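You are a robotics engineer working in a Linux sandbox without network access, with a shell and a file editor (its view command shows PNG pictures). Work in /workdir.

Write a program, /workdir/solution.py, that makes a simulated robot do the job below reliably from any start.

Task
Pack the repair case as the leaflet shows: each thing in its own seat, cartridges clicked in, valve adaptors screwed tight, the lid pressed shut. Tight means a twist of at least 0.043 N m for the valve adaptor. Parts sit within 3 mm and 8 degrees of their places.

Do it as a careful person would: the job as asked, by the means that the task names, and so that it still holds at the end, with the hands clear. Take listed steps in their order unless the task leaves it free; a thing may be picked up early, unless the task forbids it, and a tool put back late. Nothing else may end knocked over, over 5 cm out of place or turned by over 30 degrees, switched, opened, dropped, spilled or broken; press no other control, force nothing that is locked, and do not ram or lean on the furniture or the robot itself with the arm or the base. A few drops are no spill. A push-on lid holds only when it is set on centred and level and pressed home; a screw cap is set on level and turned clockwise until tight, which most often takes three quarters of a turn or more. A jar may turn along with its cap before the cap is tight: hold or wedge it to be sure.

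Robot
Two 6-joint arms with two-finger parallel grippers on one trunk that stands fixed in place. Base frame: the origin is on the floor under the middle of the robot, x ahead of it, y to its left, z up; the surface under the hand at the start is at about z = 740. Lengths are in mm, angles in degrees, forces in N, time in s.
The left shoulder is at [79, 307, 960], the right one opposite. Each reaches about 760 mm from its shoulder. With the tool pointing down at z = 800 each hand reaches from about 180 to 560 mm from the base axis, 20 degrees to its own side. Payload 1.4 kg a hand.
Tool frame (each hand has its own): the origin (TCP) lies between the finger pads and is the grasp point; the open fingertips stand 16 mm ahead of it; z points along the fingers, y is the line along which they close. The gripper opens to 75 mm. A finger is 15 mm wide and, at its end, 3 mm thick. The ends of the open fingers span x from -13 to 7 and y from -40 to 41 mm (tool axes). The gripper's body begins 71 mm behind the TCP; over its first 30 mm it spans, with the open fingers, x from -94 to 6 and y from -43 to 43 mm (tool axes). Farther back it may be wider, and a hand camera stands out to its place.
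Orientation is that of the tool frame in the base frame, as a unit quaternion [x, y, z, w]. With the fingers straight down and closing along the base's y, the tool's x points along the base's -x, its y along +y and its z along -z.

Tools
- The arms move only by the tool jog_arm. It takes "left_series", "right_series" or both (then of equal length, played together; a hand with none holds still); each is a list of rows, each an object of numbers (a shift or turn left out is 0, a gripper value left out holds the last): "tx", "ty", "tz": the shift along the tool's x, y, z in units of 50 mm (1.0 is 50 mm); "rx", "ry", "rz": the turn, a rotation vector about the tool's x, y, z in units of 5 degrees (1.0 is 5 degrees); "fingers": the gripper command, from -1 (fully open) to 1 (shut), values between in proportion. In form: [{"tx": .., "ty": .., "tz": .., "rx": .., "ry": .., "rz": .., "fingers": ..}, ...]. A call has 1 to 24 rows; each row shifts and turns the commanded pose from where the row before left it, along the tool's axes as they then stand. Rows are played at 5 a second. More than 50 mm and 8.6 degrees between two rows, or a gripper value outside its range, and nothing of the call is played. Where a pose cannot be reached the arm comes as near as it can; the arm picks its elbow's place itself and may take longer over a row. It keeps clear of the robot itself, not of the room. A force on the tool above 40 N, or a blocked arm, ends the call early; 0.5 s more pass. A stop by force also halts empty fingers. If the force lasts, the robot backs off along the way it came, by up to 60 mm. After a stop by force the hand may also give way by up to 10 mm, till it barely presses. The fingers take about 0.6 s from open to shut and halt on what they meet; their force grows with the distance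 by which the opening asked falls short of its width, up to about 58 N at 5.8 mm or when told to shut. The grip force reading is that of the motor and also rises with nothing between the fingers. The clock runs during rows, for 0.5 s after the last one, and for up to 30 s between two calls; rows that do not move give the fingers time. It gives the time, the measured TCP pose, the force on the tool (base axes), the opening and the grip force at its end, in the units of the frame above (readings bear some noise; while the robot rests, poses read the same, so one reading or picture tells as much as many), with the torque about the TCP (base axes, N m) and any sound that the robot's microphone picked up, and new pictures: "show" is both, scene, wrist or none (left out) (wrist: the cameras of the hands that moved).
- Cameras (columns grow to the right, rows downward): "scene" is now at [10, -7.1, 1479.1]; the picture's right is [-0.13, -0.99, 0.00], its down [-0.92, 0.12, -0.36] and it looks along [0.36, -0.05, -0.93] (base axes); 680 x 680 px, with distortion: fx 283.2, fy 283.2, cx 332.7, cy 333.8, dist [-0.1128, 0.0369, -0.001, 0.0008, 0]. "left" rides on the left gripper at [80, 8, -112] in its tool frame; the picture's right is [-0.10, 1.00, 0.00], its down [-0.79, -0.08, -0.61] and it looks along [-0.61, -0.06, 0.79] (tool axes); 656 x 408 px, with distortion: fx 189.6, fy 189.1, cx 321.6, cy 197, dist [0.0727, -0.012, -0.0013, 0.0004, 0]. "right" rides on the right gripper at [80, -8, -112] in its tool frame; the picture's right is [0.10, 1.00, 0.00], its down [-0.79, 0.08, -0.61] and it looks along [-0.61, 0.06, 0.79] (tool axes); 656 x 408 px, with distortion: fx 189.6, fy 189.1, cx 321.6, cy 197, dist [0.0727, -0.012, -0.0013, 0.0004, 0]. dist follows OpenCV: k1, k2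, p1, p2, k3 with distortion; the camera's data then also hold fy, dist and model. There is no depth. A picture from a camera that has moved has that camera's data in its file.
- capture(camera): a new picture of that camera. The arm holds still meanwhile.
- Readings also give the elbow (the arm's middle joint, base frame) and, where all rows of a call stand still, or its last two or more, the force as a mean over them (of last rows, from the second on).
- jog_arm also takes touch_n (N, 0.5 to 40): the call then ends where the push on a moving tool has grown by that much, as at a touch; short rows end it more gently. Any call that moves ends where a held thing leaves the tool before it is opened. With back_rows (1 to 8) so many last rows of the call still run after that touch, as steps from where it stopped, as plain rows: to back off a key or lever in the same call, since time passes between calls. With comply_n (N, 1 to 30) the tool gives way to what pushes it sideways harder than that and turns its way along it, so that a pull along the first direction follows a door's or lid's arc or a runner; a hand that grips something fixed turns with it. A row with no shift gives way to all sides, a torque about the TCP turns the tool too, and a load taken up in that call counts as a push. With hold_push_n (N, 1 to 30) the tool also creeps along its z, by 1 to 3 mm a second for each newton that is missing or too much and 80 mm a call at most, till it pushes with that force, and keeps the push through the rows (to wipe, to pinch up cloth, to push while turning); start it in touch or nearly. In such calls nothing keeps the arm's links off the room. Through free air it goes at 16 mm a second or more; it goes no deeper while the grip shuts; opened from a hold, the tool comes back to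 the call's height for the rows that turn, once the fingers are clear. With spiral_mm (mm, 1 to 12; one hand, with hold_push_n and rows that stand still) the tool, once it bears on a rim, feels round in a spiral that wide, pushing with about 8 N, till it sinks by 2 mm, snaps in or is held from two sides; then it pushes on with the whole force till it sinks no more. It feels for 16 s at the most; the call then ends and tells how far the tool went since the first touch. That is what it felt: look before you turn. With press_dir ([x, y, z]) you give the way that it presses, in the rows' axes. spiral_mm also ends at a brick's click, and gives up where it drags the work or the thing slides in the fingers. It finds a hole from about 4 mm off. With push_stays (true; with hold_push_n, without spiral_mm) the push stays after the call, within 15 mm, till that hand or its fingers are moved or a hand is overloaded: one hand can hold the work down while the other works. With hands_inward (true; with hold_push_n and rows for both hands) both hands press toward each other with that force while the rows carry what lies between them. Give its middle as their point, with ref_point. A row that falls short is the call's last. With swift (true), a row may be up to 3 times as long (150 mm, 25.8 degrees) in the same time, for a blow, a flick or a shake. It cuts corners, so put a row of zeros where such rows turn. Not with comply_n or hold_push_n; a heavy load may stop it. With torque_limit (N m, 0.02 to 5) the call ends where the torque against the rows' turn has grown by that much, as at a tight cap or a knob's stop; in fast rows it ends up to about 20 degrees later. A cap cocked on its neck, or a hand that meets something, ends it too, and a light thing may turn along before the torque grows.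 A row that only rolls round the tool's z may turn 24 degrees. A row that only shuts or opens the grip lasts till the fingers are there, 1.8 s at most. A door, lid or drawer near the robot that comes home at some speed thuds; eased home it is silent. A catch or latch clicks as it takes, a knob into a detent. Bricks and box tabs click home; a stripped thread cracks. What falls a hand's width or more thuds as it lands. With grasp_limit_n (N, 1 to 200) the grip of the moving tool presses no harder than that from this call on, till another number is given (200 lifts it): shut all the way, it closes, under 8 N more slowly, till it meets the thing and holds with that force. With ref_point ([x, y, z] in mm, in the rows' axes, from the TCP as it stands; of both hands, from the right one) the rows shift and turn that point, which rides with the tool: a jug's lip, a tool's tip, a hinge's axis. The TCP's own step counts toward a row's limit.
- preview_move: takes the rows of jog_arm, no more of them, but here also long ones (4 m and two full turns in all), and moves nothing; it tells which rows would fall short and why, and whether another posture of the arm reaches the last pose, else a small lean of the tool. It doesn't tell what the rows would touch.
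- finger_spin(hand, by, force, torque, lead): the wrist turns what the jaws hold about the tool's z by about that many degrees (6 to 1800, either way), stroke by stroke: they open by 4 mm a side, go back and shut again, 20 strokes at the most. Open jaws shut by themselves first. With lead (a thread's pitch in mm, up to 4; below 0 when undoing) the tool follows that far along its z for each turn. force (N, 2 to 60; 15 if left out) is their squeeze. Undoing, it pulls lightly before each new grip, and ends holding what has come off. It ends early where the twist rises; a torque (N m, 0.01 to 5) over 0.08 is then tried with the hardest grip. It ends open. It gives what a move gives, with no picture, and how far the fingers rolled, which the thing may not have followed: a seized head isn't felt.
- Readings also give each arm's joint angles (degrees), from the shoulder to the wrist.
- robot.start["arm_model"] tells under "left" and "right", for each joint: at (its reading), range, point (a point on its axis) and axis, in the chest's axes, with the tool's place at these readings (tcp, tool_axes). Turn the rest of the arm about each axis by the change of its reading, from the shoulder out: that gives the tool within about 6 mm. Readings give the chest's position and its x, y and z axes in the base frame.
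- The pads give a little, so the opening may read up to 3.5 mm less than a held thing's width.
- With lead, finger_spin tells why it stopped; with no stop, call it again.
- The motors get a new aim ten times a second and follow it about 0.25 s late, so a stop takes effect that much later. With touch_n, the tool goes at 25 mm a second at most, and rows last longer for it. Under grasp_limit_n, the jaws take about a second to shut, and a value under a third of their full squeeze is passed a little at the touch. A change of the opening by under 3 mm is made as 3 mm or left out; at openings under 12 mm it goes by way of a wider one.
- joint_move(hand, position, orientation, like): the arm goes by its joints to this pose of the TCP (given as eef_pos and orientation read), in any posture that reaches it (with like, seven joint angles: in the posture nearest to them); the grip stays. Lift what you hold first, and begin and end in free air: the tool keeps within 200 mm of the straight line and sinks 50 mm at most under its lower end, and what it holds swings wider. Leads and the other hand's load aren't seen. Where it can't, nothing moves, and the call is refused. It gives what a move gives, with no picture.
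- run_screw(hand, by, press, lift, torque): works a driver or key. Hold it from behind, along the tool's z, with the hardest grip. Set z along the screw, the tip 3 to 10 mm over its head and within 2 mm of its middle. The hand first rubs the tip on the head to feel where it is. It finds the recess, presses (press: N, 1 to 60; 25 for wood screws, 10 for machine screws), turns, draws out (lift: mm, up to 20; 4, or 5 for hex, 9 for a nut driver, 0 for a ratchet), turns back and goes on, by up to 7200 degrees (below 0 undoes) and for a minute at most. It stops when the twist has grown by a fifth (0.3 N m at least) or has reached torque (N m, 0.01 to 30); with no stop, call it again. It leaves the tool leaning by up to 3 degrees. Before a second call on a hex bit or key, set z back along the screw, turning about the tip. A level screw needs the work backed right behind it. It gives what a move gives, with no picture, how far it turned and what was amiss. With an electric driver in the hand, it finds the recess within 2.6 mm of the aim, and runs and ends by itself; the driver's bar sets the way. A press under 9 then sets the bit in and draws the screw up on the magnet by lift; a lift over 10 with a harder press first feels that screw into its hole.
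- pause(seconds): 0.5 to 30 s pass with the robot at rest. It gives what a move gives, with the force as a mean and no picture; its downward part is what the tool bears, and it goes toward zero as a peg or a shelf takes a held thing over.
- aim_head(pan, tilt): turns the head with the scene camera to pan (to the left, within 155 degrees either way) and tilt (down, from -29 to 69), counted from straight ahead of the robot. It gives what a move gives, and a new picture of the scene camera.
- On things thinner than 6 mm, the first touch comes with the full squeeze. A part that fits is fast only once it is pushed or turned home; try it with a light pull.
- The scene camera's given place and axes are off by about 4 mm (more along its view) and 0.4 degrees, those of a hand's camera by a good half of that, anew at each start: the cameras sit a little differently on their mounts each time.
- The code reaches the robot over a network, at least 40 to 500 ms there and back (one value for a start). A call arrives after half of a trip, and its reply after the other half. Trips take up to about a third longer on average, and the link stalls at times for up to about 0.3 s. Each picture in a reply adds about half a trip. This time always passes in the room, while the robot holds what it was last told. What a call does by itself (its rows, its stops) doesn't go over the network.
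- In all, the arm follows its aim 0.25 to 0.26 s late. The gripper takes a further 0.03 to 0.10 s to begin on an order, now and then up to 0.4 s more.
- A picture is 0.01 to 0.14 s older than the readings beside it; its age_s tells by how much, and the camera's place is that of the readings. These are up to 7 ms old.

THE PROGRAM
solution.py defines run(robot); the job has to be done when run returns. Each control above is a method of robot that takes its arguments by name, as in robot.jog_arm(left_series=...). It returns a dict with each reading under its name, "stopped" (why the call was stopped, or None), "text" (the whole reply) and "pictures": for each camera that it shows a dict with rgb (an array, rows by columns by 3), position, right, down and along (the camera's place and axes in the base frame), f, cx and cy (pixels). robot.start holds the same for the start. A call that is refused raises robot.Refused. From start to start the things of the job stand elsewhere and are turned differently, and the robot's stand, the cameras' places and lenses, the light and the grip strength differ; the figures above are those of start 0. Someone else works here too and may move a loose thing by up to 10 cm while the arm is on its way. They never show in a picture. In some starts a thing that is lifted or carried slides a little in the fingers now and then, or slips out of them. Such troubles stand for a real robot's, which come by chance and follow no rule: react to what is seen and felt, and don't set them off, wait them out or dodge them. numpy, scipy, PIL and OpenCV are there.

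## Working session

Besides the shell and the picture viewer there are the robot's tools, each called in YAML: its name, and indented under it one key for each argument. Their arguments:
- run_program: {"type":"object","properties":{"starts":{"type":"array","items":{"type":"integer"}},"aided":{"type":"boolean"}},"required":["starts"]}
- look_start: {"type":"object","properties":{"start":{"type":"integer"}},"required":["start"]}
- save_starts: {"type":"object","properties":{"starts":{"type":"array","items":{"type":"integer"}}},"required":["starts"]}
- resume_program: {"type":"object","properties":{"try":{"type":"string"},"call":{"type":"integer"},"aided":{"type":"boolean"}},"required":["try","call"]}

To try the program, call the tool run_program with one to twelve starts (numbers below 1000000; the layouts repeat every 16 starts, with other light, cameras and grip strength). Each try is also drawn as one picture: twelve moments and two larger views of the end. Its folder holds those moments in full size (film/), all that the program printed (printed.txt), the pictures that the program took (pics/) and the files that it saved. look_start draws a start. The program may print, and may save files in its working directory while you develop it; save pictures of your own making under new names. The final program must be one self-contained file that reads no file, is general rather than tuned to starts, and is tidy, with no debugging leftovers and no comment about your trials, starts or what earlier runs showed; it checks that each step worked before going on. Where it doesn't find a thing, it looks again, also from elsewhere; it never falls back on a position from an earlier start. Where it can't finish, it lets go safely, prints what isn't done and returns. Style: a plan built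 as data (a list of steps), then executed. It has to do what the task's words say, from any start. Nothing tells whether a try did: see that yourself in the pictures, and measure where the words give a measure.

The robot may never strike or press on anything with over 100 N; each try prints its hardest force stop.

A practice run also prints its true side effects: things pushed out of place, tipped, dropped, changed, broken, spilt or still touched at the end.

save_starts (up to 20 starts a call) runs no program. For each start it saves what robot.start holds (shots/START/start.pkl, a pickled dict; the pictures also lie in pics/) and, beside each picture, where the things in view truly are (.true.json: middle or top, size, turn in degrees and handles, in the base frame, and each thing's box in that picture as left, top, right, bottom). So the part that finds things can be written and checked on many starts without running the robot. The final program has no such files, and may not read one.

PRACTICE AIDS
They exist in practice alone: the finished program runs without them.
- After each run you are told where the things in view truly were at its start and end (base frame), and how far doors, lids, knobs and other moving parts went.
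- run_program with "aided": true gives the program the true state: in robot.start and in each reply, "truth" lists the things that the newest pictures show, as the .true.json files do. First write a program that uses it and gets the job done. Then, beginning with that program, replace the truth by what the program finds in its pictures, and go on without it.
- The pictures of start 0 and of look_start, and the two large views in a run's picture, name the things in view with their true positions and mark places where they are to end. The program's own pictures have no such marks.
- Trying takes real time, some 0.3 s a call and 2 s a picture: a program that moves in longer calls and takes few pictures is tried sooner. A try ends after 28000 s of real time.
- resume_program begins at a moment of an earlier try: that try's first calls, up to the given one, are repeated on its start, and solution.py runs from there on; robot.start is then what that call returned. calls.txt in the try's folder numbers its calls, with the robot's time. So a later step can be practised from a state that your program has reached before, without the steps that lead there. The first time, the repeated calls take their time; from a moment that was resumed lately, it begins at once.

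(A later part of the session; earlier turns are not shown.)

```bash
cd /workdir; cat src/e_match.py src/g_parts.py
```

```text
# ---------------------------------------------------------------- matching drawings to pictures

def band(rgb, weight, blur, tones=TONES):
    """The detail of an image at one scale, as brightness and two colour differences, with shade taken out."""
    fine, wide = (smoothed(rgb, weight, sigma) @ tones.T for sigma in (blur, 2.5 * blur + 2))
    return (fine - wide) / (np.maximum(wide[..., :1], 0) + 14)


@dataclass
class Match:
    view: np.ndarray
    score: float = 0.0
    count: int = 0
    information: np.ndarray = field(default_factory=lambda: np.zeros((6, 6)))


def compare(picture, paint, view, blur):
    """The drawn and the real detail round a thing, or None where too little of it shows."""
    drawing = paint(picture, view, int(8 + 4 * blur))
    if drawing is None or min(drawing.cover.shape) < 8:
        return None
    weight = (~picture.hidden[drawing.window]).astype(np.float32)
    want = band(cv2.GaussianBlur(drawing.colour, (0, 0), 0.8), weight, blur, picture.tones)
    glare = np.asarray(drawing.glare)[..., None]
    real = band(np.where(glare, drawing.colour, picture.rgb[drawing.window]), weight, blur, picture.tones)
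    usable = (grown(1 - weight, 1 + int(blur)) == 0) & (grown(drawing.cover, 1 + int(blur)) > 0)
    return (drawing, want, real, usable) if usable.sum() > 25 else None


def slide(picture, paint, view, blur, reach):
    """Turn the line of sight by up to `reach` pixels, to where the drawing fits the picture best."""
    found = compare(picture, paint, view, blur)
    if found is None:
        return view
    drawing, want, _, usable = found
    visible = (~picture.hidden).astype(np.float32)
    whole = band(picture.rgb, visible, blur, picture.tones) * visible[..., None]
    rows, columns = drawing.window
    area = cv2.copyMakeBorder(whole, *[reach] * 4, cv2.BORDER_CONSTANT)
    area = area[rows.start:rows.stop + 2 * reach, columns.start:columns.stop + 2 * reach]
    overlap = cv2.matchTemplate(area, want * usable[..., None], cv2.TM_CCORR)
    energy = cv2.matchTemplate((area ** 2).sum(2), usable.astype(np.float32), cv2.TM_CCORR)
    best = np.array(cv2.minMaxLoc(overlap / np.sqrt(energy + 0.3 * (want[usable] ** 2).sum()))[3]) - reach
    middle = np.argwhere(usable).mean(0)[::-1] + [columns.start, rows.start]
    before, after = (ray / norm(ray) for ray in picture.rays([middle, middle + best]))
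    return pose(turn=cv2.Rodrigues(np.cross(before, after))[0]) @ view


def match(picture, paint, view, spread, blurs, anchor=None):
    """Move a thing's pose in the camera's frame till its drawing lies on the picture.

    `spread` holds how far it may stray from `anchor` in each of its own six freedoms.
    """
    anchor = view if anchor is None else anchor
    prior = np.diag(1 / np.asarray(spread, float) ** 2)
    nudges = [from_six(0.01 * unit) for unit in np.eye(6)]
    result = Match(view)
    for blur in blurs:
        found = compare(picture, paint, view, blur)
        if found is None:
            return Match(view)
        drawing, want, real, usable = found
        slope = np.stack(np.gradient(want, axis=(1, 0)), -1)
        strength = np.sqrt((slope ** 2).sum((2, 3)))
        depth = np.where(drawing.depth > 0, drawing.depth, grown(drawing.depth, 4))
        chosen = np.argwhere(usable & (depth > 0) & (strength > 0.12 * np.percentile(strength[usable], 95)))
        if len(chosen) < 20:
            return Match(view)
        stride = 1 + len(chosen) // 9000
        rows, columns = chosen[::stride].T
        corner = np.array([drawing.window[1].start, drawing.window[0].start])
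        points = carry(inverse(view), picture.rays(np.stack([columns, rows], 1) + corner) * depth[rows, columns, None])
        here = picture.pixels(carry(view, points))
        motion = np.stack([picture.pixels(carry(view @ nudge, points)) - here for nudge in nudges], -1) / 0.01
        jacobian = slope[rows, columns] @ motion
        wanted = want[rows, columns]
        weight = np.ones((len(rows), 1))
        for _ in range(8):
            got = sample(real, picture.pixels(carry(view, points)) - corner)
            gain = math.sqrt((weight * got ** 2).sum() / (weight * wanted ** 2).sum() + 1e-9)
            error = got / gain - wanted
            size = (error ** 2).sum(1, keepdims=True)
            noise = np.median(size) + 1e-5
            weight = 1 / (1 + size / (4 * noise))
            weighted = (jacobian * weight[..., None]).reshape(-1, 6) * stride / (noise * (6 + 8 * blur ** 2))
            information = weighted.T @ jacobian.reshape(-1, 6)
            pull = weighted.T @ error.ravel() + prior @ to_six(inverse(anchor) @ view)
            view = view @ from_six(-np.linalg.solve(information + prior, pull))
        score = (got * wanted).sum() / math.sqrt((got ** 2).sum() * (wanted ** 2).sum() + 1e-9)
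        result = Match(view, float(score), len(chosen), information)
    return result


def measured(picture, mesh, guess, spread, blurs, axes=None, reach=0, backdrop=None):
    """The pose of a mesh that is near a guess, and how well it fits. `spread` counts along `axes`, from its middle."""
    corners = mesh.corners()
    middle = pose(carry(guess, (corners.min(0) + corners.max(0)) / 2), axes)
    paint = painter(mesh.moved(inverse(middle) @ guess), backdrop)
    anchor = picture.view_of(middle)
    found = match(picture, paint, slide(picture, paint, anchor, blurs[0], reach) if reach else anchor, spread, blurs, anchor)
    return picture.camera @ found.view @ inverse(middle) @ guess, found.score


def stands_out(picture, mesh, place, backdrop):
    """Whether a picture is clearly more like a backdrop with a mesh on it than like the backdrop alone."""
    found = compare(picture, painter(mesh, backdrop), picture.view_of(place), 1.6)
    if found is None:
        return False
    drawing, want, real, usable = found
    bare = band(backdrop[drawing.window], np.float32(~picture.hidden[drawing.window]), 1.6)
    want, bare, real = ((detail[usable] * [1, 2.5, 2.5]).ravel() for detail in (want, bare, real))
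    return (want / norm(want) - bare / norm(bare)) @ real > 0.22 * norm(real)


def creases(picture):
    """Where the picture changes from row to row, whatever the colours on either side."""
    detail = band(picture.rgb, np.ones(picture.hidden.shape, np.float32), 0.7)
    strength = cv2.GaussianBlur(norm(np.gradient(detail, axis=0)), (5, 1), 1.2)
    strength = strength / (strength + 0.03)
    return strength - cv2.GaussianBlur(strength, (1, 11), 0, sigmaY=2)


class Imprint:
    """How a held thing looked to the hand's camera, to tell later whether it has shifted in the fingers."""

    def __init__(self, picture, mesh):
        drawing = draw(picture, mesh.moved(inverse(picture.camera)), fine=1)
        area = np.zeros_like(picture.hidden)
        area[drawing.window] = grown(drawing.cover, 2) > 0
        area[:8], area[-8:] = False, False
        self.rows, self.columns = np.nonzero(area & ~picture.hidden)
        self.values = creases(picture)[self.rows, self.columns]

    def likeness(self, picture):
        """How well it fits a picture when it is shifted by -7 to 7 rows."""
        values = creases(picture)[self.rows + np.arange(-7, 8)[:, None], self.columns]
        return values @ self.values / (norm(values) * norm(self.values) + 1e-9)

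    def fits(self, picture, leeway):
        likeness = self.likeness(picture)
        return likeness[7 - leeway:8 + leeway].max() > max(0.1, likeness.max() - 0.12)


# ---------------------------------------------------------------- the things to pack

ALONG_X = turn_y(90)
ROUND = tuple(range(0, 360, 15))
LID_TOP, LEVER_TOP = 35.0, 7.0
LID_SHELL = box((-140.5, 140.5), (-83.5, 83.5), (0, LID_TOP), CASE_GREY, 20)


def lever_mesh(colour):
    def bar(*sections):
        return loft([(x, -7, 0, -half, half) for x, half in sections], colour).moved(ALONG_X)

    def ridge(start, end, half, top):
        return loft([(7, start, end, -half, half), (top - 1, start, end, -half, half),
                     (top, start + 0.8, end - 0.8, 0.8 - half, half - 0.8)], colour)

    hole = lathe([(4.7, 7, None), (3.3, 7, colour), (3.3, 0, np.multiply(colour, 0.45))], 12).moved(shift(-41.9))
    return joined([bar((-51.8, 5.8), (-49.2, 7.8), (-45.2, 7.8)), bar((-38.6, 7.8), (45.5, 7.8), (51.8, 4.7)), hole,
                   *(box((-45.2, -38.6), ys, (0, 7), colour) for ys in ((3.3, 7.8), (-7.8, -3.3))),
                   ridge(-29, 29.7, 4.5, 11.7), ridge(45.2, 52, 4.8, 11.7)])


def turned(*outline):
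    """A turned body that starts on its axis or at its bore."""
    return lathe([(*outline[0], None), *outline[1:]], sides=max(16, int(1.4 * max(row[0] for row in outline))))


def part_meshes():
    soot, slate, steel, white = (28, 29, 29), (50, 49, 49), (140, 140, 138), (200, 195, 190)
    brass, dull_brass, amber, rust = (190, 152, 70), (125, 100, 38), (150, 118, 32), (148, 74, 56)
    green, card = (48, 112, 58), (90, 65, 44)
    blocks = [box((x - 5.8, x + 5.8), (-4.6, 4.6), (5.5, 15), rust) for x in (-13.9, 0, 13.9)]
    return {
        "rim tape": turned((12, 0), (20.7, 0, soot), (20.7, 16, soot), (13, 16, slate), (12, 16, (165, 125, 92)), (12, 0, card)),
        "patch tin": turned((0, 0), (18.5, 0, steel), (18.5, 11, (120, 120, 120)), (19.2, 11, green), (19.2, 17, green), (0, 17, green)),
        "spoke key": turned((4.4, 0), (14.7, 0, steel), (14.7, 12, (105, 108, 106)), (4.4, 12, (150, 150, 150)), (4.4, 0, soot)),
        "brake pad": joined([box((-20.8, 20.8), (-5.3, 5.3), (0, 5.5), steel), *blocks]),
        "glue pot": turned((0, 0), (9.7, 0, amber), (9.7, 20, amber), (6.8, 21.6, amber), (6.8, 31, white), (0, 31, white)),
        "chalk": turned((0, 0), (5.7, 0, white), (5.7, 30, white), (0, 30, white)),
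        "inflator head": turned((0, 0), (8.5, 0, soot), (8.5, 14, (75, 20, 16)), (10, 14, soot), (10, 21.6, soot), (5, 21.6, slate),
                                (5, 30, (95, 74, 22)), (0, 30, brass)),
        "lamp cell": turned((0, 0), (5.7, 0, soot), (5.7, 19.5, soot), (5.7, 28.5, dull_brass), (1.9, 28.5, brass), (1.9, 30, white),
                            (0, 30, white)),
        "cartridge": turned((0, -44), (5.5, -42.5, steel), (9.3, -38.5, steel), (10.7, -33, steel), (10.7, -23, steel),
                            (10.7, 9.7, (165, 82, 28)), (10.7, 16, steel), (9, 23, steel), (4, 30, steel), (4, 44, steel),
                            (0, 44, steel)).moved(shift(z=11) @ ALONG_X),
        "valve adaptor": turned((0, 6), (3, 6, soot), (3, 0, (60, 45, 15)), (7.1, 0, dull_brass), (7.1, 11, (160, 128, 50)),
                                (3.4, 11, (160, 128, 50)), (3.4, 20, (160, 128, 50)), (0, 20, brass)),
        "lid": joined([box((-45.4, 45.4), (-7, 7), (15.7, 22.4), BLACK),
                       *(box(xs, (-6.6, 6.6), (0, 15.7), BLACK) for xs in ((-45.4, -34.7), (34.7, 45.4)))]).moved(shift(z=LID_TOP)),
        "green lever": lever_mesh((45, 112, 62)), "yellow lever": lever_mesh((180, 140, 40)), "blue lever": lever_mesh((55, 85, 155)),
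    }


@dataclass(eq=False)
class Kind:
    """A sort of thing. Its frame has the origin in the middle of its underside and x along its length.

    The fingertips end `tips` over its underside, and it sinks by `rim` into its seat. `spins` are the turns
    that leave it the same, and `holds` the places along it, each with a turn, where the fingers may take it. A long
    thing enters its seat with a `lean`, lengthwise and crosswise, and with its low corner a `margin` away from the walls.
    """
    name: str
    width: float
    tips: float
    rim: float
    seats: list
    spins: tuple = ROUND
    holds: tuple = ((0, 0),)
    grip: float = 40.0
    topples: bool = False
    ribbed: bool = False
    ledge: float = 0.0
    weight: float = 0.0
    lean: tuple = (0, 0)
    margin: float = 0.0
    clear: tuple = ()

    def __post_init__(self):
        self.mesh = MESHES[self.name]
        self.bulk = joined([self.mesh, *self.clear])
        self.outline = np.unique(self.bulk.corners().round(1), axis=0)
        self.underside = self.outline[self.outline[:, 2] < self.outline[:, 2].min() + 0.5]
        self.centre = (self.mesh.corners().min(0) + self.mesh.corners().max(0)) / 2
        self.middle = (self.outline.min(0) + self.outline.max(0)) / 2
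        self.size, self.span = np.ptp(self.outline, axis=0), np.ptp(self.mesh.corners(), axis=0).max()

    def width_for(self, grasp):
        """How wide it is between the fingers of tool poses in its own frame."""
        return np.where((np.abs(grasp[..., 0, 1]) > 0.7) & (self.spins != ROUND), self.size[0], self.width)

    def rests(self):
        """The ways it can rest on the bench."""
        return [np.eye(4)] + [shift(-self.centre[2], 0, self.size[0] / 2 + 0.2) @ ALONG_X] * self.topples


def seats_at(places, z=FLOOR, yaw=0):
    return [shift(x, y, z) @ turn_z(yaw) for x, y in places]


def both_ways(*places):
    return tuple(itertools.product(places, (0, 180)))


MESHES = part_meshes()
KINDS = {kind.name: kind for kind in (
    *(Kind(f"{colour} lever", 16, 9.5, 4.1, seats_at([seat]), (0,), both_ways(0, -10, 10, -20, 20),
           ribbed=True, lean=(2.5, 14), margin=2)
      for colour, seat in zip(("green", "yellow", "blue"), LEVER_SEATS)),
    Kind("cartridge", 22, 4.5, 14, seats_at([(42.1, y) for y in CLIP_YS], 7.6), (0,), ((-2.5, 0), (2.5, 180)), 60),
    Kind("spoke key", 30, 4, 13.8, seats_at([KEY_SEAT])),
    Kind("patch tin", 39, 7, 4.5, seats_at([TIN_SEAT])),
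    Kind("rim tape", 42, 5, 9.6, seats_at([TAPE_SEAT]), grip=10),
    Kind("brake pad", 11, 6.5, 4.5, seats_at(PAD_SEATS, yaw=90), (0, 180), ((0, 0), (-13, 0), (13, 0), (0, 90)),
         lean=(5, 15), margin=2),
    Kind("valve adaptor", 15, 3.5, 3.4, seats_at(STUDS, 14.1), topples=True),
    Kind("lamp cell", 12, 12, 9, seats_at(CELL_SEATS), topples=True),
    Kind("inflator head", 21, 10.5, 7.1, seats_at([HEAD_SEAT]), topples=True),
    Kind("chalk", 12, 12, 9, seats_at([CHALK_SEAT]), grip=30, topples=True),
    Kind("glue pot", 20, 10, 7, seats_at([GLUE_SEAT]), grip=30, topples=True),
    Kind("lid", 14, LID_TOP + 0.5, WALL_TOP - FLOOR, seats_at([(0, 0)]), (0, 180), grip=60,
         ledge=LID_TOP, weight=2.2, lean=(2.2, 7), margin=4.5, clear=(LID_SHELL,)),
)}
ADAPTOR, CARTRIDGE, LID = KINDS["valve adaptor"], KINDS["cartridge"], KINDS["lid"]
NECK = CARTRIDGE.mesh.only(CARTRIDGE.mesh.quads[..., 0].min(1) > 33)


@dataclass(eq=False)
class Thing:
    """One of the things. Once it is packed, `seat` is its pose in the case; `turns` counts how far it has been screwed on.
    It is `astray` when it lies loose in the case."""
    kind: Kind
    pose: np.ndarray
    seat: np.ndarray = None
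    turns: float = 0.0
    astray: bool = False

    @property
    def mesh(self):
        return self.kind.mesh.moved(self.pose)

    @property
    def bulk(self):
        return self.kind.bulk.moved(self.pose)

    @property
    def centre(self):
        return carry(self.pose, self.kind.centre)

    @property
    def lying(self):
        return lean_of(self.pose) > 45

    @property
    def round(self):
        """Whether a turn on the bench leaves it the same."""
        return self.kind.spins == ROUND and not self.lying

    def headings(self, step):
        return [0] if self.round else range(0, 180 if len(self.kind.spins) == 2 else 360, step)

    def turned(self, angle):
        return Thing(self.kind, pose(self.centre) @ turn_z(angle) @ pose(-self.centre) @ self.pose)
```

```bash
cd /workdir; cat src/i_room.py src/l_bench.py src/d_cam.py
```

```text
# ---------------------------------------------------------------- room to move

MAP_CORNER, MAP_SHAPE = np.array([-100, -1000]), (2000, 1200)
DECK = box((-100, 162), (-440, 440), (790, 855), BLACK, 40)
CAMERA_BOX = box((-15, 15), (-22, 22), (-23, 1), BLACK, 10).moved(shift(80, 0, -112) @ turn_y(-37.6))


def spots_on(mesh, spacing):
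    """Points that cover a mesh about evenly."""
    points = np.concatenate([mesh.corners(), mesh.quads.mean(1), ((mesh.quads + np.roll(mesh.quads, 1, 1)) / 2).reshape(-1, 3)])
    return points[np.unique(np.rint(points / spacing), axis=0, return_index=True)[1]]


BODY_SPOTS = spots_on(joined([box((-94, 8), (-48, 48), (-101, -69), BLACK, 12), box((-86, -2), (-60, 60), (-190, -101), BLACK, 12),
                              box((8, 70), (-12, 12), (-112, -102), BLACK, 12), CAMERA_BOX]), 20)
FINGER_SPOTS = np.vstack([spots_on(FINGER.only(FINGER.quads[..., 2].min(1) > 0), 2.5), spots_on(FINGER, 10)])


def finger_spots(opening):
    one = carry(shift(y=np.asarray(opening) / 2), FINGER_SPOTS)
    return np.concatenate([one, one * [1, -1, 1]], -2)


def lowest(frame, points):
    """How high the lowest of some points is over the bench."""
    return carry(frame, points)[..., 2].min(-1) - BENCH_Z


def on_map(image, points):
    """A map's values under points of the base frame."""
    columns, rows = np.moveaxis(np.clip(points[..., :2] - MAP_CORNER + 0.5, 0, np.array(MAP_SHAPE[::-1]) - 1).astype(int), -1, 0)
    return image[rows, columns]


class Terrain:
    """How high things stand over the bench, widened by a small and by a large margin."""

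    def __init__(self, fixtures, meshes):
        heights = fixtures.copy()
        for mesh in meshes:
            stamp(heights, mesh, MAP_CORNER, base=BENCH_Z)
        self.tight, self.loose = (cv2.dilate(heights, np.ones((size, size), np.uint8)) for size in (3, 25))

    def room(self, points, tight=False):
        """The least height of each set of points over what is under them."""
        return (points[..., 2] - BENCH_Z - on_map(self.tight if tight else self.loose, points)).min(-1)


def paced(side, corners, pace):
    """Joint angles through the given ones, spaced for about `pace` mm a row."""
    tools = tool_pose(side, corners)
    lengths = np.maximum(norm(np.diff(tools[:, :3, 3], axis=0)), 4 * np.abs(np.diff(corners, axis=0)).max(1)) + 1e-6
    marks = np.concatenate([[0], np.cumsum(lengths)])
    shares = np.linspace(0, 1, 4 + math.ceil(marks[-1] / pace))[1:]
    eased = shares - np.sin(2 * np.pi * shares) / (2 * np.pi) * min(0.7, 0.2 + 4 / len(shares))
    return np.column_stack([np.interp(eased * marks[-1], marks, angles) for angles in corners.T])


def route(arm, goal, spots, terrain, margin=22.0):
    """Joint angles up, across and down to a tool pose, as low as is safe, or None."""
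    start, elbow = arm.tool, min(arm.joints[2], arm.solve(goal)[2], STEADY_ELBOW)
    for level in np.arange(min(start[2, 3], goal[2, 3]), 1120, 12):
        rise, fall = (arm.upward(end, np.linspace(0, max(level - end[2, 3], 0), 8)) for end in (start, goal))
        across = arm.tool_at(np.linspace(*arm.solve(np.array([rise[-1], fall[-1]]), elbow), 48))
        across[:, 2, 3] = np.linspace(rise[-1, 2, 3], fall[-1, 2, 3], 48)
        joints = np.clip(arm.solve(np.concatenate([rise, across, fall[::-1]]), elbow), JOINT_RANGE[0] + 2, JOINT_RANGE[1] - 2)
        tools = arm.tool_at(joints[7:-7])
        if terrain.room(carry(tools, spots)).min() > margin and arm.crowding(tools, spots).max() < 3:
            return joints
    return None


def parking(side):
    return shift(170, -520 * SIGNS[side], 1010) @ turn_z(-50 * SIGNS[side]) @ DOWN


# ---------------------------------------------------------------- what is on the bench

FIXTURE_SLOPE = 1.8


class Bench:
    """The case, the things and the fixtures, as they were last seen."""

    def __init__(self):
        self.case, self.things, self.formerly, self.disproved = None, [], [], []
        self.fixtures = np.zeros(MAP_SHAPE, np.uint8)
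        self.firm, self.beyond, self.painters = np.zeros(MAP_SHAPE, bool), False, {}
        stamp(self.fixtures, DECK.moved(shift(-14)), MAP_CORNER, base=BENCH_Z)
        for side in SIGNS:
            cv2.circle(self.fixtures, (arm_base(side)[:2] - MAP_CORNER).astype(int).tolist(), 60, 255, -1)

    def survey(self, picture):
        """Learn from the head's picture where the case is, where the bench ends, and what tall things stand on it."""
        self.case = find_case(picture, paint_case)
        if self.case is None:
            raise Trouble("the case does not show")
        search = Search(picture, [CASE_SHELL.moved(self.case)])
        outline = cv2.convexHull(np.argwhere(search.top)[:, ::-1].astype(np.int32))
        within = cv2.fillConvexPoly(np.zeros(search.top.shape, np.uint8), outline, 1)
        intruding = (cv2.erode(within, disc(8)) > 0) & ~search.top & (np.cumsum(search.top, axis=1) > 12)
        heights = FIXTURE_SLOPE * COARSE * cv2.distanceTransform(np.uint8(~search.top), cv2.DIST_L2, 3)
        heights = np.minimum(heights, 255).astype(np.uint8) * grown(intruding.astype(np.uint8), 6)
        self.fixtures = np.maximum(self.fixtures, cv2.resize(heights, MAP_SHAPE[::-1]))
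        self.firm = cv2.resize(search.top.astype(np.uint8), MAP_SHAPE[::-1]) > 0
        self.beyond = grown(np.uint8(search.top), 16) == 0

    def loose(self, kind=None):
        return [thing for thing in self.things if thing.seat is None and kind in (None, thing.kind)]

    def packed(self):
        return [thing for thing in self.things if thing.seat is not None]

    def painter(self):
        """A function that paints the case with the things that are packed in it."""
        packed = tuple(self.packed())
        if packed not in self.painters:
            self.painters = {packed: case_painter(joined([CASE_MESH, *(thing.kind.mesh.moved(thing.seat) for thing in packed)]))}
        return self.painters[packed]

    def missing(self):
        return [kind for kind in KINDS.values() for _ in kind.seats[sum(thing.kind is kind for thing in self.things):]]

    def search(self, picture, known=()):
        packed = [thing.mesh for thing in self.packed()]
        return Search(picture, [CASE_SHELL.moved(self.case @ np.diag([1.05, 1.08, 1, 1])), *packed], self.beyond).pass_over(known)

    def update(self, picture):
        """Find the loose things anew in the head's picture, and return the doubtful finds. Things at the rim of what
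        it shows stay as they were known."""
        def in_plain_view(thing):
            return sample(plain, [(thing.centre[:2] - MAP_CORNER) / COARSE]).any()

        search = self.search(picture)
        plain = cv2.erode(search.top.astype(np.uint8), disc(4))
        self.formerly, self.things = self.loose(), self.packed()
        finds = search.things(self.missing())
        self.adopt(finds, SURE)
        self.adopt([Find(thing, thing.kind.mesh, likeness=1) for thing in self.formerly if not in_plain_view(thing)])
        return [find for find in finds if find.thing not in self.things and find.thing.kind in self.missing()]

    def trust(self, find):
        """A find's likeness, raised where such a thing was known and lowered where a close look has not shown it."""
        def count(things):
            return sum(thing.kind is find.thing.kind and norm(thing.centre - find.thing.centre) < 18 for thing in things)

        return find.likeness + 0.05 * count(self.formerly) - 0.06 * count(self.disproved)

    def adopt(self, finds, least_trust=0.0):
        """Take up the most trusted finds of things that are missing."""
        for find in sorted(finds, key=self.trust, reverse=True):
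            if find.thing.kind in self.missing() and self.trust(find) > least_trust:
                self.things += [find.thing] * all(norm(other.centre - find.thing.centre) > 24 for other in self.things)

    def disprove(self, thing):
        self.things.remove(thing)
        self.disproved.append(thing)

    def follow_case(self, picture):
        """Find the case anew in the head's picture, unless it shows where it was."""
        found = match(picture, self.painter(), picture.view_of(self.case), [8, 8, 0.1, 0.05, 0.05, 3], (4, 2.5, 1.6, 1.0, 0.7))
        case = picture.camera @ found.view if found.score > 0.5 else find_case(picture, self.painter())
        mark("follow", score=found.score, change=None if case is None else to_six(inverse(self.case) @ case))
        if case is not None:
            self.move_case(case)

    def move_case(self, case):
        for thing in self.packed():
            thing.pose = case @ inverse(self.case) @ thing.pose
        self.case = case

    def backdrop(self, picture, *but):
        """What a picture would show of the case and of the things packed in it."""
        image = np.zeros_like(picture.rgb) + BENCH_COLOUR
        packed = sorted((thing for thing in self.packed() if thing not in but), key=lambda thing: -norm(thing.centre - picture.camera[:3, 3]))
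        case = paint_case(picture, picture.view_of(self.case), 2)
        if case is not None:
            image[case.window][case.cover > 0.5] = cv2.GaussianBlur(case.colour, (0, 0), 0.4)[case.cover > 0.5]
        for drawing in filter(None, (draw(picture, thing.mesh.moved(inverse(picture.camera))) for thing in packed)):
            image[drawing.window] = drawing.colour + (1 - drawing.cover[..., None]) * image[drawing.window]
        return image

    def meshes(self, *but):
        return [thing.mesh for thing in self.things if thing not in but]

    def terrain(self, *but):
        case = [] if self.case is None else [CASE_MESH.moved(self.case)]
        return Terrain(self.fixtures, case + [thing.bulk for thing in self.things if thing not in but])

    def in_the_way(self, points):
        """The loose things that come near some points."""
        def meets(thing):
            return (np.abs(carry(inverse(thing.pose), points) - thing.kind.middle) < thing.kind.size / 2 + 12).all(-1).any()

        return list(filter(meets, self.loose()))

    def free_rests(self, thing, terrain, toward, kept_free=(), count=10):
        """Poses in which a thing has room on the bench, at places that are well within reach and spread out."""
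        kind, spots = thing.kind, np.mgrid[250:540:20, -560:561:20].reshape(2, -1).T
        blocked = np.uint8((terrain.tight > 0) | ~self.firm)
        for point in kept_free:
            cv2.circle(blocked, (point[:2] - MAP_CORNER).astype(int).tolist(), 8, 1, -1)
        ways = [turn_z(yaw) @ rest for rest in kind.rests() for yaw in Thing(kind, rest).headings(30)]
        rests, reach = shift(*spots.T, BENCH_Z)[:, None] @ ways, reaches(spots)
        room = on_map(cv2.distanceTransform(1 - blocked, cv2.DIST_L2, 3), carry(rests, spots_on(kind.bulk, 24))).min(2) - 20
        cost = (norm(spots - thing.pose[:2, 3]) + norm(spots - toward[:2])) / 4 + np.abs(reach - 380).min(0) / 3
        cost = np.where((room > 0).any(1), cost - 2 * np.minimum(room, 30).mean(1), np.inf)
        chosen = []
        for number in range(count):
            best = (cost + number % 2 * 3 * np.maximum(reach.max(0) - 470, 0)).argmin()
            chosen += list(rests[best, (room[best] > 0) & np.isfinite(cost[best])])
            cost[norm(spots - spots[best]) < 70] = np.inf
        return chosen


# ---------------------------------------------------------------- pictures

BENCH_COLOUR = np.float32([76, 102, 101])
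TONES = np.float32([[0.33, 0.34, 0.33], [0.6, -0.6, 0], [0.3, 0.3, -0.6]])
VIVID_TONES = TONES * np.float32([[1], [3], [3]])


class Picture:
    """A picture with its lens and its camera's pose, with the colour cast taken out by the bench's colour."""

    def __init__(self, data):
        rgb = np.asarray(data["rgb"])[..., :3].astype(np.float32)
        red, green, blue = np.moveaxis(rgb, -1, 0)
        teal = (green > 1.2 * red) & (blue > 1.1 * red) & (blue < 1.25 * green) & (green > 45)
        self.rgb = rgb * (BENCH_COLOUR / np.median(rgb[teal], 0)) if teal.sum() > 500 else rgb
        self.height, self.width = rgb.shape[:2]
        self.matrix = np.array([[data["f"], 0, data["cx"]], [0, data.get("fy", data["f"]), data["cy"]], [0, 0, 1]], float)
        self.dist = np.array(data.get("dist", np.zeros(5)), float)
        left, _, right = np.linalg.svd(np.array([data["right"], data["down"], data["along"]], float).T)
        self.camera = pose(data["position"], left @ right)
        self.hidden, self.tones = np.zeros((self.height, self.width), bool), TONES

    def pixels(self, points):
        """Where points in the camera's frame show."""
        depth = np.maximum(points[..., 2], 1e-3)
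        x, y = points[..., 0] / depth, points[..., 1] / depth
        r2 = np.minimum(x * x + y * y, 4.5)
        k1, k2, p1, p2, k3 = self.dist
        gain = 1 + r2 * (k1 + r2 * (k2 + r2 * k3))
        cross = np.clip(x * y, -2.25, 2.25)
        u = x * gain + 2 * p1 * cross + p2 * (r2 + 2 * np.minimum(x * x, r2))
        v = y * gain + 2 * p2 * cross + p1 * (r2 + 2 * np.minimum(y * y, r2))
        return np.stack([u, v], -1) * np.diag(self.matrix)[:2] + self.matrix[:2, 2]

    def rays(self, pixels):
        """The lines of sight of pixels, in the camera's frame, at depth one."""
        flat = np.asarray(pixels, np.float64).reshape(-1, 1, 2)
        plane = cv2.undistortPointsIter(flat, self.matrix, self.dist, None, None, (1, 12, 0)).reshape(-1, 2)
        return np.column_stack([plane, np.ones(len(plane))])

    def grid(self):
        return np.mgrid[:self.height, :self.width][::-1].transpose(1, 2, 0)

    def view_of(self, frame):
        return inverse(self.camera) @ frame

    def at_height(self, pixels, z):
        """The points of the base frame at height z that show at pixels."""
        rays = self.rays(pixels) @ self.camera[:3, :3].T
        return self.camera[:3, 3] + rays * ((z - self.camera[2, 3]) / np.minimum(rays[:, 2:], -1e-3))

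    def frames(self, points, margin=0):
        """Which points of the base frame lie within the picture."""
        seen = carry(inverse(self.camera), points)
        u, v = np.moveaxis(self.pixels(seen), -1, 0)
        return (np.minimum(u, self.width - 1 - u) > margin) & (np.minimum(v, self.height - 1 - v) > margin) & (seen[..., 2] > 20)

    def shows(self, points, margin=0):
        """Which points of the base frame are in plain view."""
        covered = sample(self.hidden.astype(np.float32), self.pixels(carry(inverse(self.camera), points)))
        return self.frames(points, margin) & (covered < 0.5)

    def without(self, meshes, border=2):
        """The same picture with meshes of the base frame blanked out."""
        other = object.__new__(Picture)
        vars(other).update(vars(self), hidden=self.hidden.copy())
        for mesh in meshes:
            drawing = draw(self, mesh.moved(inverse(self.camera)), fine=1)
            if drawing is not None:
                other.hidden[drawing.window] |= grown(drawing.cover, border) > 0
        return other


def disc(radius):
    return cv2.getStructuringElement(cv2.MORPH_ELLIPSE, (2 * radius + 1,) * 2)


def grown(image, radius):
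    return cv2.dilate(image, disc(radius))


def sample(image, pixels):
    """The image's values at a list or a grid of pixels."""
    grid = np.asarray(pixels, np.float32)
    values = cv2.remap(image, grid if grid.ndim == 3 else grid[None], None, cv2.INTER_LINEAR, borderMode=cv2.BORDER_REPLICATE)
    return values if grid.ndim == 3 else values[0]


def smoothed(image, weight, sigma):
    """The image blurred, with the pixels of zero weight left out."""
    total = cv2.GaussianBlur(weight, (0, 0), sigma)[..., None]
    return cv2.GaussianBlur(image * weight[..., None], (0, 0), sigma) / (total + 1e-6)


@dataclass
class Drawing:
    window: tuple
    colour: np.ndarray
    cover: np.ndarray
    depth: np.ndarray
    glare: np.ndarray = False


def draw(picture, mesh, margin=12, fine=3):
    """Paint a mesh that is given in the camera's frame, far faces first."""
    centres = mesh.quads.mean(1)
    corners = picture.pixels(mesh.quads)
    size = np.array([picture.width, picture.height])
    seen = ((centres * mesh.normals).sum(1) < 0) & (mesh.quads[..., 2].min(1) > 10)
    seen &= (corners.max(1) > 0).all(1) & (corners.min(1) < size).all(1) & (np.abs(corners).max((1, 2)) < 3000)
    faces = np.flatnonzero(seen)
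    if len(faces) == 0:
        return None
    faces = faces[np.argsort(-norm(centres[faces]))]
    low = np.clip(corners[faces].min((0, 1)) - margin, 0, size).astype(int)
    high = np.clip(corners[faces].max((0, 1)) + margin, 0, size).astype(int)
    width, height = high - low
    order = np.zeros((height * fine, width * fine), np.uint16)
    for rank, quad in enumerate(np.rint(((corners[faces] - low + 0.5) * fine - 0.5) * 16).astype(np.int32), 1):
        cv2.fillConvexPoly(order, quad, rank, cv2.LINE_8, 4)
    light = 0.62 + 0.38 * np.clip(mesh.normals[faces] @ picture.camera[2, :3], -0.5, 1)
    palette = np.zeros((len(faces) + 1, 4), np.float32)
    palette[1:, :3], palette[1:, 3] = mesh.colours[faces] * light[:, None], 1
    painted = cv2.resize(palette[order], (width, height), interpolation=cv2.INTER_AREA)
    nearest = cv2.dilate(order, np.ones((3 * fine, 3 * fine), np.uint8))[fine // 2::fine, fine // 2::fine]
    depth = np.concatenate([[0], centres[faces, 2]]).astype(np.float32)[nearest]
    return Drawing((slice(low[1], high[1]), slice(low[0], high[0])), painted[..., :3], painted[..., 3], depth)


def painter(mesh, backdrop=None, flat=False):
    """A function that paints the mesh, as bright as the real thing, on a backdrop or on the blurred ground round it."""
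    def paint(picture, view, margin):
        drawing = draw(picture, mesh.moved(view), margin)
        if drawing is None:
            return None
        real, visible = picture.rgb[drawing.window], ~picture.hidden[drawing.window]
        around = ((grown(drawing.cover, 2) == 0) & visible).astype(np.float32)
        ground = smoothed(real, around + 1e-3, 4)
        if backdrop is not None:
            ground *= backdrop[drawing.window] / (smoothed(backdrop[drawing.window], around + 1e-3, 4) + 1)
        solid = (drawing.cover > 0.9) & visible
        if solid.any() and flat:
            drawing.colour = drawing.cover[..., None] * np.median(real[solid], 0)
        elif solid.any():
            drawing.colour *= np.clip(np.median(real[solid].sum(1) / drawing.colour[solid].sum(1)), 0.45, 1.5)
        drawing.colour = drawing.colour + (1 - drawing.cover[..., None]) * ground
        drawing.glare = solid & (real.min(2) > np.maximum(1.5 * drawing.colour.min(2) + 25, 1.15 * ground.min(2)))
        return drawing
    return paint
```

```bash
cd /workdir; cat src/g_search.py; cat dev/yrun.py dev/wrap.py
```

```text
# ---------------------------------------------------------------- finding things in a picture

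STRANGE = 1.35
LIKELY, SURE = 0.68, 0.88
COARSE = 4


def contrast(rgb):
    """How colours differ from the bench's, with hue counting more than brightness."""
    return (np.sqrt(np.maximum(rgb, 0), dtype=np.float32) - np.sqrt(BENCH_COLOUR)) @ (TONES * np.float32([[1], [2], [2]])).T


def evened(picture):
    """The contrast of a picture against the bench, with uneven light taken out."""
    rgb = cv2.GaussianBlur(picture.rgb, (0, 0), 0.5)
    hue = norm(contrast(rgb * BENCH_COLOUR.sum() / (rgb.sum(2, keepdims=True) + 1)))
    bare = (hue < 1.4) & (rgb[..., 1] > 45)
    for sigma in (40, 14, 9):
        ground = smoothed(rgb, (bare & ~picture.hidden).astype(np.float32) + 1e-4 * (hue < 1.4), sigma)
        result = contrast(rgb * BENCH_COLOUR / np.maximum(ground, 0.4 * BENCH_COLOUR))
        bare = grown((norm(result) > 1.5).astype(np.uint8), 1) == 0
    return result


def unshaded(image, places):
    """A contrast image without the shadow that runs along the robot's deck."""
    strips = np.where(np.abs(places[..., 1]) < 440, places[..., 0] // 3, -1)
    for strip in range(40, 72):
        values = image[strips == strip]
        if len(values) > 30 and norm(np.median(values[:, 1:], axis=0)) < 1.2:
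            image[strips == strip] -= np.median(values, axis=0)
    return image


def from_above(picture, image, z=BENCH_Z):
    """An image as a coarse map of the bench, and which of the map's places are within the picture."""
    rows, columns = np.mgrid[:MAP_SHAPE[0]:COARSE, :MAP_SHAPE[1]:COARSE]
    places = np.stack([columns + MAP_CORNER[0], rows + MAP_CORNER[1], np.full(rows.shape, z)], -1)
    return sample(image, picture.pixels(carry(inverse(picture.camera), places))), picture.frames(places)


def find_case(picture, paint):
    """The pose of the case: of the grey oblongs with bench round them, the one that its drawing fits best."""
    colours, shown = from_above(picture, picture.rgb, BENCH_Z + FLOOR)
    hue = (colours[..., 1:].mean(2) - colours[..., 0]) / (colours.mean(2) + 10)
    grey = np.where(shown, np.clip(1 - np.abs(hue) / 0.13, -1, 1) * np.clip(colours.mean(2) / 90, 0, 1), 0).astype(np.float32)
    grey[shown & (colours.min(2) > 170)] = -0.3
    around = np.mgrid[:1, -184:185:COARSE, -184:185:COARSE][::-1, 0].transpose(1, 2, 0)
    candidates = []
    for yaw in range(0, 180, 4):
        outside = (np.abs(carry(turn_z(-yaw), around)[..., :2]) - CASE_HALF).max(2)
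        fit = cv2.filter2D(grey, -1, ((outside < 0) - 2.0 * (outside > 4) * (outside < 24)).astype(np.float32))
        _, best, _, place = cv2.minMaxLoc(fit)
        candidates.append((best, yaw, MAP_CORNER + np.multiply(place, COARSE)))
    _, yaw, place = max(candidates, key=lambda candidate: candidate[0])
    found = max((match(picture, paint, picture.view_of(shift(*place, BENCH_Z) @ turn_z(yaw + flip)),
                       [15, 15, 0.1, 0.05, 0.05, 6], (2.5, 1.6, 1.0, 0.7)) for flip in (0, 180)), key=lambda each: each.score)
    return picture.camera @ found.view if found.score > 0.5 else None


def filled(picture, mesh):
    """The share of a mesh's drawing where the picture does not have the bench's hue."""
    drawing = draw(picture, mesh.moved(inverse(picture.camera)))
    if drawing is None:
        return 0.5
    red, green, _ = np.moveaxis(picture.rgb[drawing.window], -1, 0)
    cover = drawing.cover * ~picture.hidden[drawing.window]
    return 1 - ((cover * np.clip((green - red) / (green + 10) / 0.23, 0, 1)).sum() + 2) / (cover.sum() + 4)


def looks_of(kind):
    """The ways a kind may look: steel shines or not, and the tin's label points anywhere."""
    if kind.name == "patch tin":
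        label = box((-17, 17), (-5, 5), (17, 19), (205, 210, 195))
        return [joined([kind.mesh, label.moved(turn_z(yaw))]) for yaw in range(0, 180, 30)]
    return [kind.mesh.polished(gain) for gain in {"spoke key": (0.7, 1, 1.45), "cartridge": (0.7, 1.2)}.get(kind.name, (1,))]


@dataclass
class Find:
    """A guess at what a patch of a picture shows: how much of its contrast that explains, and how alike the two are."""
    thing: Thing
    look: Mesh
    gain: float = 0.0
    likeness: float = 0.0


class Search:
    """Explains the patches of a picture that differ from the bench by things, the plainest first."""
    ground, level = BENCH_COLOUR, BENCH_Z

    def __init__(self, picture, known, beyond=False):
        places = picture.at_height(picture.grid(), BENCH_Z)[:, :2].reshape(picture.height, picture.width, 2)
        self.picture, self.contrast = picture.without(known, 1), unshaded(evened(picture), places)
        deck = picture.without([DECK.moved(shift(-6))]).hidden & ~picture.hidden
        strange, shown = from_above(picture, norm(self.contrast) * ~self.picture.hidden + 9 * deck)
        strange = ((strange > STRANGE) | ~shown).astype(np.uint8)
        lumps, cores = (cv2.morphologyEx(strange, cv2.MORPH_OPEN, disc(radius)) for radius in (3, 10))
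        labels = cv2.connectedComponents(lumps)[1]
        self.bulky = grown((np.isin(labels, labels[cores > 0]) * lumps), 1) > 0
        labels = cv2.connectedComponents(np.uint8(~self.bulky), connectivity=4)[1]
        self.top = (labels == np.bincount(labels[~self.bulky], minlength=1).argmax()) & ~(self.bulky | beyond)
        whole_top = cv2.morphologyEx(np.uint8(self.top), cv2.MORPH_CLOSE, disc(16)) & ~(beyond | (cores > 0))
        self.on_top = sample(np.pad(whole_top, 1).astype(np.float32), (places - MAP_CORNER) / COARSE + 1) > 0.5

    def patches(self):
        """The pixels of each patch that is not explained yet."""
        strong = (norm(self.contrast) > STRANGE) & self.on_top & ~self.picture.hidden
        count, labels, boxes, _ = cv2.connectedComponentsWithStats(grown(strong.astype(np.uint8), 1))
        for label in range(1, count):
            left, top, width, height = boxes[label, :4]
            window = np.s_[top:top + height, left:left + width]
            pixels = np.argwhere((labels[window] == label) & strong[window])[:, ::-1] + [left, top]
            if len(pixels) > 7:
                yield pixels

    def fit(self, thing, look, reach):
        """Draw a thing, and slide the drawing by up to `reach` pixels to where it explains most."""
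        picture = self.picture
        drawing = draw(picture, look.moved(picture.view_of(thing.pose)), 3, 2)
        if drawing is None or drawing.cover.sum() < 4:
            return Find(thing, look)
        want = contrast(cv2.GaussianBlur(drawing.colour + (1 - drawing.cover[..., None]) * self.ground, (0, 0), 0.9))
        want -= contrast(self.ground)
        rows, columns = (np.arange(span.start - reach, span.stop + reach) for span in drawing.window)
        inside = ((rows >= 0) & (rows < picture.height))[:, None] & (columns >= 0) & (columns < picture.width)
        area = np.ix_(np.clip(rows, 0, picture.height - 1), np.clip(columns, 0, picture.width - 1))
        visible = ~picture.hidden[area] & inside
        real, weight = self.contrast[area] * visible[..., None], (visible & self.on_top[area]).astype(np.float32)
        overlap = cv2.matchTemplate(real * weight[..., None], want, cv2.TM_CCORR)
        energy = cv2.matchTemplate(weight, (want ** 2).sum(2), cv2.TM_CCORR)
        energy = np.maximum(energy, 0.6 * (want ** 2).sum())
        scale = np.clip(overlap / energy, 0.7, 1.2)
        _, gain, _, (column, row) = cv2.minMaxLoc(scale * (2 * overlap - scale * energy))
        near = (real * (0.4 + 0.6 * weight[..., None]))[row:row + want.shape[0], column:column + want.shape[1]][grown(drawing.cover, 2) > 0]
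        pixel = picture.pixels(carry(inverse(picture.camera), thing.centre)) + [column - reach, row - reach]
        moved = pose(picture.at_height(pixel, thing.centre[2])[0] - thing.centre) @ thing.pose
        return Find(Thing(thing.kind, moved), look, gain, overlap[row, column] / math.sqrt(energy[row, column] * (near ** 2).sum() + 1e-6))

    def best_fit(self, kind, pixels):
        """The way a kind has to lie to explain a patch best."""
        def best(thing, turns, looks, reach):
            return max((self.fit(thing.turned(turn), look, reach) for turn in turns for look in looks), key=lambda find: find.gain)

        finds = []
        for rest in kind.rests():
            centre = carry(rest, kind.centre)
            thing = Thing(kind, pose(self.picture.at_height(np.median(pixels, 0), self.level + centre[2])[0] - centre) @ rest)
            find = best(thing, thing.headings(15 if kind.size[0] > 60 else 30), looks_of(kind), 2 + int(np.ptp(pixels, axis=0).max() / 2))
            for turns in [(0,)] if thing.round else [(0, -7, 7, 180), (0, -3, 3)]:
                find = best(find.thing, turns, [find.look], 3)
            finds.append(find)
        return max(finds, key=lambda find: find.gain)

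    def pass_over(self, things):
        """Blank out known things where they show, which may be a little off where they are thought."""
        shown = [self.fit(thing, thing.kind.mesh, 10).thing for thing in things if self.picture.frames(thing.centre, -20)]
        self.picture = self.picture.without([thing.mesh for thing in shown], 4)
        return self

    def right_way_round(self, thing):
        """A long thing as it is or end for end, whichever fits the picture better."""
        return max(thing, thing.turned(180), key=lambda way: measured(
            self.picture, way.kind.mesh, way.pose, [4, 4, 0.1, 0.05, 0.05, 4], (1.6, 1.0, 0.7))[1])

    def things(self, wanted, middle=(0, 0), radius=np.inf):
        """Find as many as show of a list of kinds, at the patches that come within a radius of a place."""
        wanted, fits, found = list(wanted), {}, []
        while True:
            choices = []
            for pixels, kind in itertools.product(self.patches(), dict.fromkeys(wanted)):
                key, places = (pixels.tobytes(), kind), self.picture.at_height(pixels[::1 + len(pixels) // 100], BENCH_Z + 8)[:, :2]
                if key not in fits and norm(places - middle[:2]).min() < radius:
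                    if 0.3 * kind.span < np.ptp(places, axis=0).max() < 300:
                        fits[key] = self.best_fit(kind, pixels)
                if key in fits and fits[key].likeness > LIKELY:
                    choices.append(((fits[key].likeness > SURE, fits[key].gain * fits[key].likeness ** 2), key))
            if not choices:
                return found
            find = fits.pop(max(choices, key=lambda choice: choice[0])[1])
            mark("find", kind=find.thing.kind.name, likeness=find.likeness, place=find.thing.centre)
            find.thing = self.right_way_round(find.thing) if len(find.thing.kind.spins) == 1 else find.thing
            found.append(find)
            wanted.remove(find.thing.kind)
            self.picture = self.picture.without([find.thing.mesh])
            fits = {key: other for key, other in fits.items() if norm(other.thing.centre - find.thing.centre) > 70}


class CaseSearch(Search):
    """Explains what differs in the case from a backdrop that shows it with the packed things."""
    ground, level = np.float32(CASE_GREY), BENCH_Z + 10

    def __init__(self, picture, backdrop, case):
        places = carry(inverse(case), picture.at_height(picture.grid(), self.level))[:, :2]
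        self.picture, self.on_top = picture, (np.abs(places) < np.add(CASE_HALF, 12)).all(1).reshape(picture.hidden.shape)
        weight = np.float32(self.on_top & ~picture.hidden)
        light = (smoothed(picture.rgb, weight, 30).sum(2) + 1) / (smoothed(backdrop, weight, 30).sum(2) + 1)
        self.contrast = contrast(picture.rgb / light[..., None]) - contrast(cv2.GaussianBlur(backdrop, (0, 0), 0.8))

    def stray(self, kind):
        """The likeliest way for a thing to lie loose in the case."""
        pixels = np.argwhere(self.on_top)[:, ::-1]
        tiles = np.unique(pixels // 70, axis=0, return_inverse=True)[1].ravel()
        find = max((self.best_fit(kind, pixels[tiles == tile]) for tile in np.unique(tiles)), key=lambda find: find.gain * find.likeness ** 2)
        find.thing.astray = True
        return find




# ================= dev: go on after failed steps
import traceback as _tb2
ONLY = None
def run(robot):
    packer = Packer(robot)
    for step in PLAN:
        if len(robot.log) > 1650: print('BUDGET', step.text); break
        if ONLY and not any(w in step.text for w in ONLY): continue
        try:
            ok = packer.carry_out(step)
            if not ok:
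                print('FAILED', step.text); packer.recover(step)
        except Exception:
            print('CRASH', step.text, _tb2.format_exc()[-700:])
            try: packer.recover(step)
            except Exception: print('CRASH2', _tb2.format_exc()[-400:])
        mark('state', things=np.array([[list(KINDS).index(t.kind.name), *t.centre, t.seat is not None] for t in packer.bench.things]).reshape(-1, 5), case=packer.bench.case)


# ================= dev wrapper
import pickle as _pk, time as _tm, traceback as _tb
def _small(r):
    if not r.get('pictures'): return r
    return {**r,'pictures':{n:{**d,'rgb':cv2.imencode('.jpg',np.ascontiguousarray(np.asarray(d['rgb'])[...,2::-1]),[cv2.IMWRITE_JPEG_QUALITY,90,cv2.IMWRITE_JPEG_SAMPLING_FACTOR,cv2.IMWRITE_JPEG_SAMPLING_FACTOR_444])[1].tobytes()} for n,d in r['pictures'].items()}}
class _Log:
    def __init__(s,r): s._r=r; s.start=r.start; s.Refused=r.Refused; s.log=[('start',{},r.start)]; s.tag=''
    def __getattr__(s,name):
        def f(**k):
            try: out=getattr(s._r,name)(**k)
            except s.Refused as e: s.log.append((name,k,str(e))); raise
            s.log.append((name,k,_small(out))); return out
        return f
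NOTES=[]
def mark(tag,**k): NOTES.append((tag,len(_ROBOT.log)-1,k))
_run=run
def run(robot):
    global _ROBOT
    _ROBOT=_Log(robot); t=_tm.time()
    try: _run(_ROBOT)
    except Exception: print(_tb.format_exc()[-1500:])
    finally:
        _pk.dump(_ROBOT.log,open('log.pkl','wb')); _pk.dump(NOTES,open('notes.pkl','wb')); print('real',round(_tm.time()-t),'cpu',round(_tm.process_time()))
```

```bash
cd /workdir/dev; cat cl2.py; cat env.py; cat ed.py; ls ../runs
```

```text
from ov import *
import glob,os
G=measured.__globals__
data=[]
if os.path.exists('/tmp/cl2.pkl'): data=pickle.load(open('/tmp/cl2.pkl','rb'))
else:
    for d in sorted(glob.glob('../runs/02[78]*')):
        log,notes=load_run(d)
        for t,i,k in notes:
            if t=='load':
                for j in range(i,-1,-1):
                    if k['side'] in log[j][2].get('pictures',{}): break
                data.append((d[-2:],i,k,log[j][2]['pictures'][k['side']],log[j][2][k['side']+'_width']))
    pickle.dump(data,open('/tmp/cl2.pkl','wb'))
T0=G['TONES'].copy(); R={}
for run,i,k,pic,op in data:
    P=Picture(unpack(pic)); P.camera=k['camera']; K=KINDS[k['kind']]; tool=k['tool']
    Q=P.without([m.moved(tool) for m in (PALM,fingers_mesh(op))],1); across=turn_z(yaw_of(tool,1)-90)[:3,:3]
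    row=[]
    for w,reach,bl in((1,0,FINE),(3,0,FINE),(3,9,(2.5,*FINE))):
        G['TONES']=T0*np.float32([[1],[w],[w]])
        found,score=measured(Q,K.mesh,k['guess'],[2,.7,.12,.05,.05,.01 if K.spins==ROUND else .5],bl,across,reach)
        e=across.T@(found-k['guess'])[:3,3]; row+=[score,e[0],e[1]]
    R.setdefault(k['kind'][-7:],[]).append(row)
    if abs(row[1]-row[4])>.9 or abs(row[7]-row[4])>.5 or row[3]<.45: print(run,i,k['kind'],np.round(row,2).tolist())
np.set_printoptions(precision=2)
for n,r in R.items():
    r=np.array(r); print(n.ljust(8),len(r),'mean',r.mean(0)[:6],'min',r[:,[0,3]].min(0),'sd',r[:,[1,4]].std(0))
import glob,pickle,sys,os
from PIL import Image
def load_src(*names):
    g={}
    import types
    m=types.ModuleType('sol'); sys.modules['sol']=m; m.MARKS=[]; m.mark=lambda tag,**k: m.MARKS.append((tag,k))
    for f in sorted(glob.glob('/workdir/src/*.py')):
        if names and os.path.basename(f)[0] not in names: continue
        exec(compile(open(f).read(),f,'exec'),m.__dict__)
    return {k:v for k,v in m.__dict__.items() if not k.startswith('__')}
def montage(ims,cols,path,scale=1):
    import numpy as np
    ims=[Image.fromarray(np.clip(i,0,255).astype('uint8')) for i in ims]
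    if scale!=1: ims=[i.resize((int(i.width*scale),int(i.height*scale)),Image.BICUBIC) for i in ims]
    w=max(i.width for i in ims); h=max(i.height for i in ims)
    M=Image.new('RGB',(w*cols,h*((len(ims)+cols-1)//cols)))
    for k,i in enumerate(ims): M.paste(i,((k%cols)*w,(k//cols)*h))
    M.save(path)
def edit(f,*pairs):
    f=f if f[0]=='/' else '/workdir/src/'+f
    s=open(f).read()
    for a,b in pairs:
        if isinstance(a,tuple):
            i=s.index(a[0]); j=s.index(a[1],i) if a[1] else len(s); s=s[:i]+b+s[j:]
        else:
            assert s.count(a)==1,(f,a,s.count(a)); s=s.replace(a,b)
    open(f,'w').write(s)
002_start5
003_start5
004_start7
005_start7
006_start7
007_start10
008_start10
009_start26
010_start0
010_start1
010_start2
010_start3
010_start4
010_start5
010_start6
010_start7
011_start10
011_start11
011_start12
011_start13
011_start14
011_start15
011_start8
011_start9
012_start0
013_start0
014_start0
015_start0
016_start0
016_start10
016_start12
016_start3
017_start0
017_start10
017_start12
017_start3
018_start10
018_start13
018_start3
018_start7
019_start0
019_start2
019_start4
019_start5
020_start12
020_start3
020_start6
020_start8
021_start1
021_start11
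021_start13
021_start5
022_start7
023_start0
023_start2
023_start4
023_start7
024_start0
024_start14
024_start7
024_start9
025_start7
026_start11
026_start14
026_start5
026_start9
027_start17
027_start18
027_start19
027_start20
028_start22
028_start23
028_start24
028_start42
029_start27
029_start28
029_start29
029_start39
```

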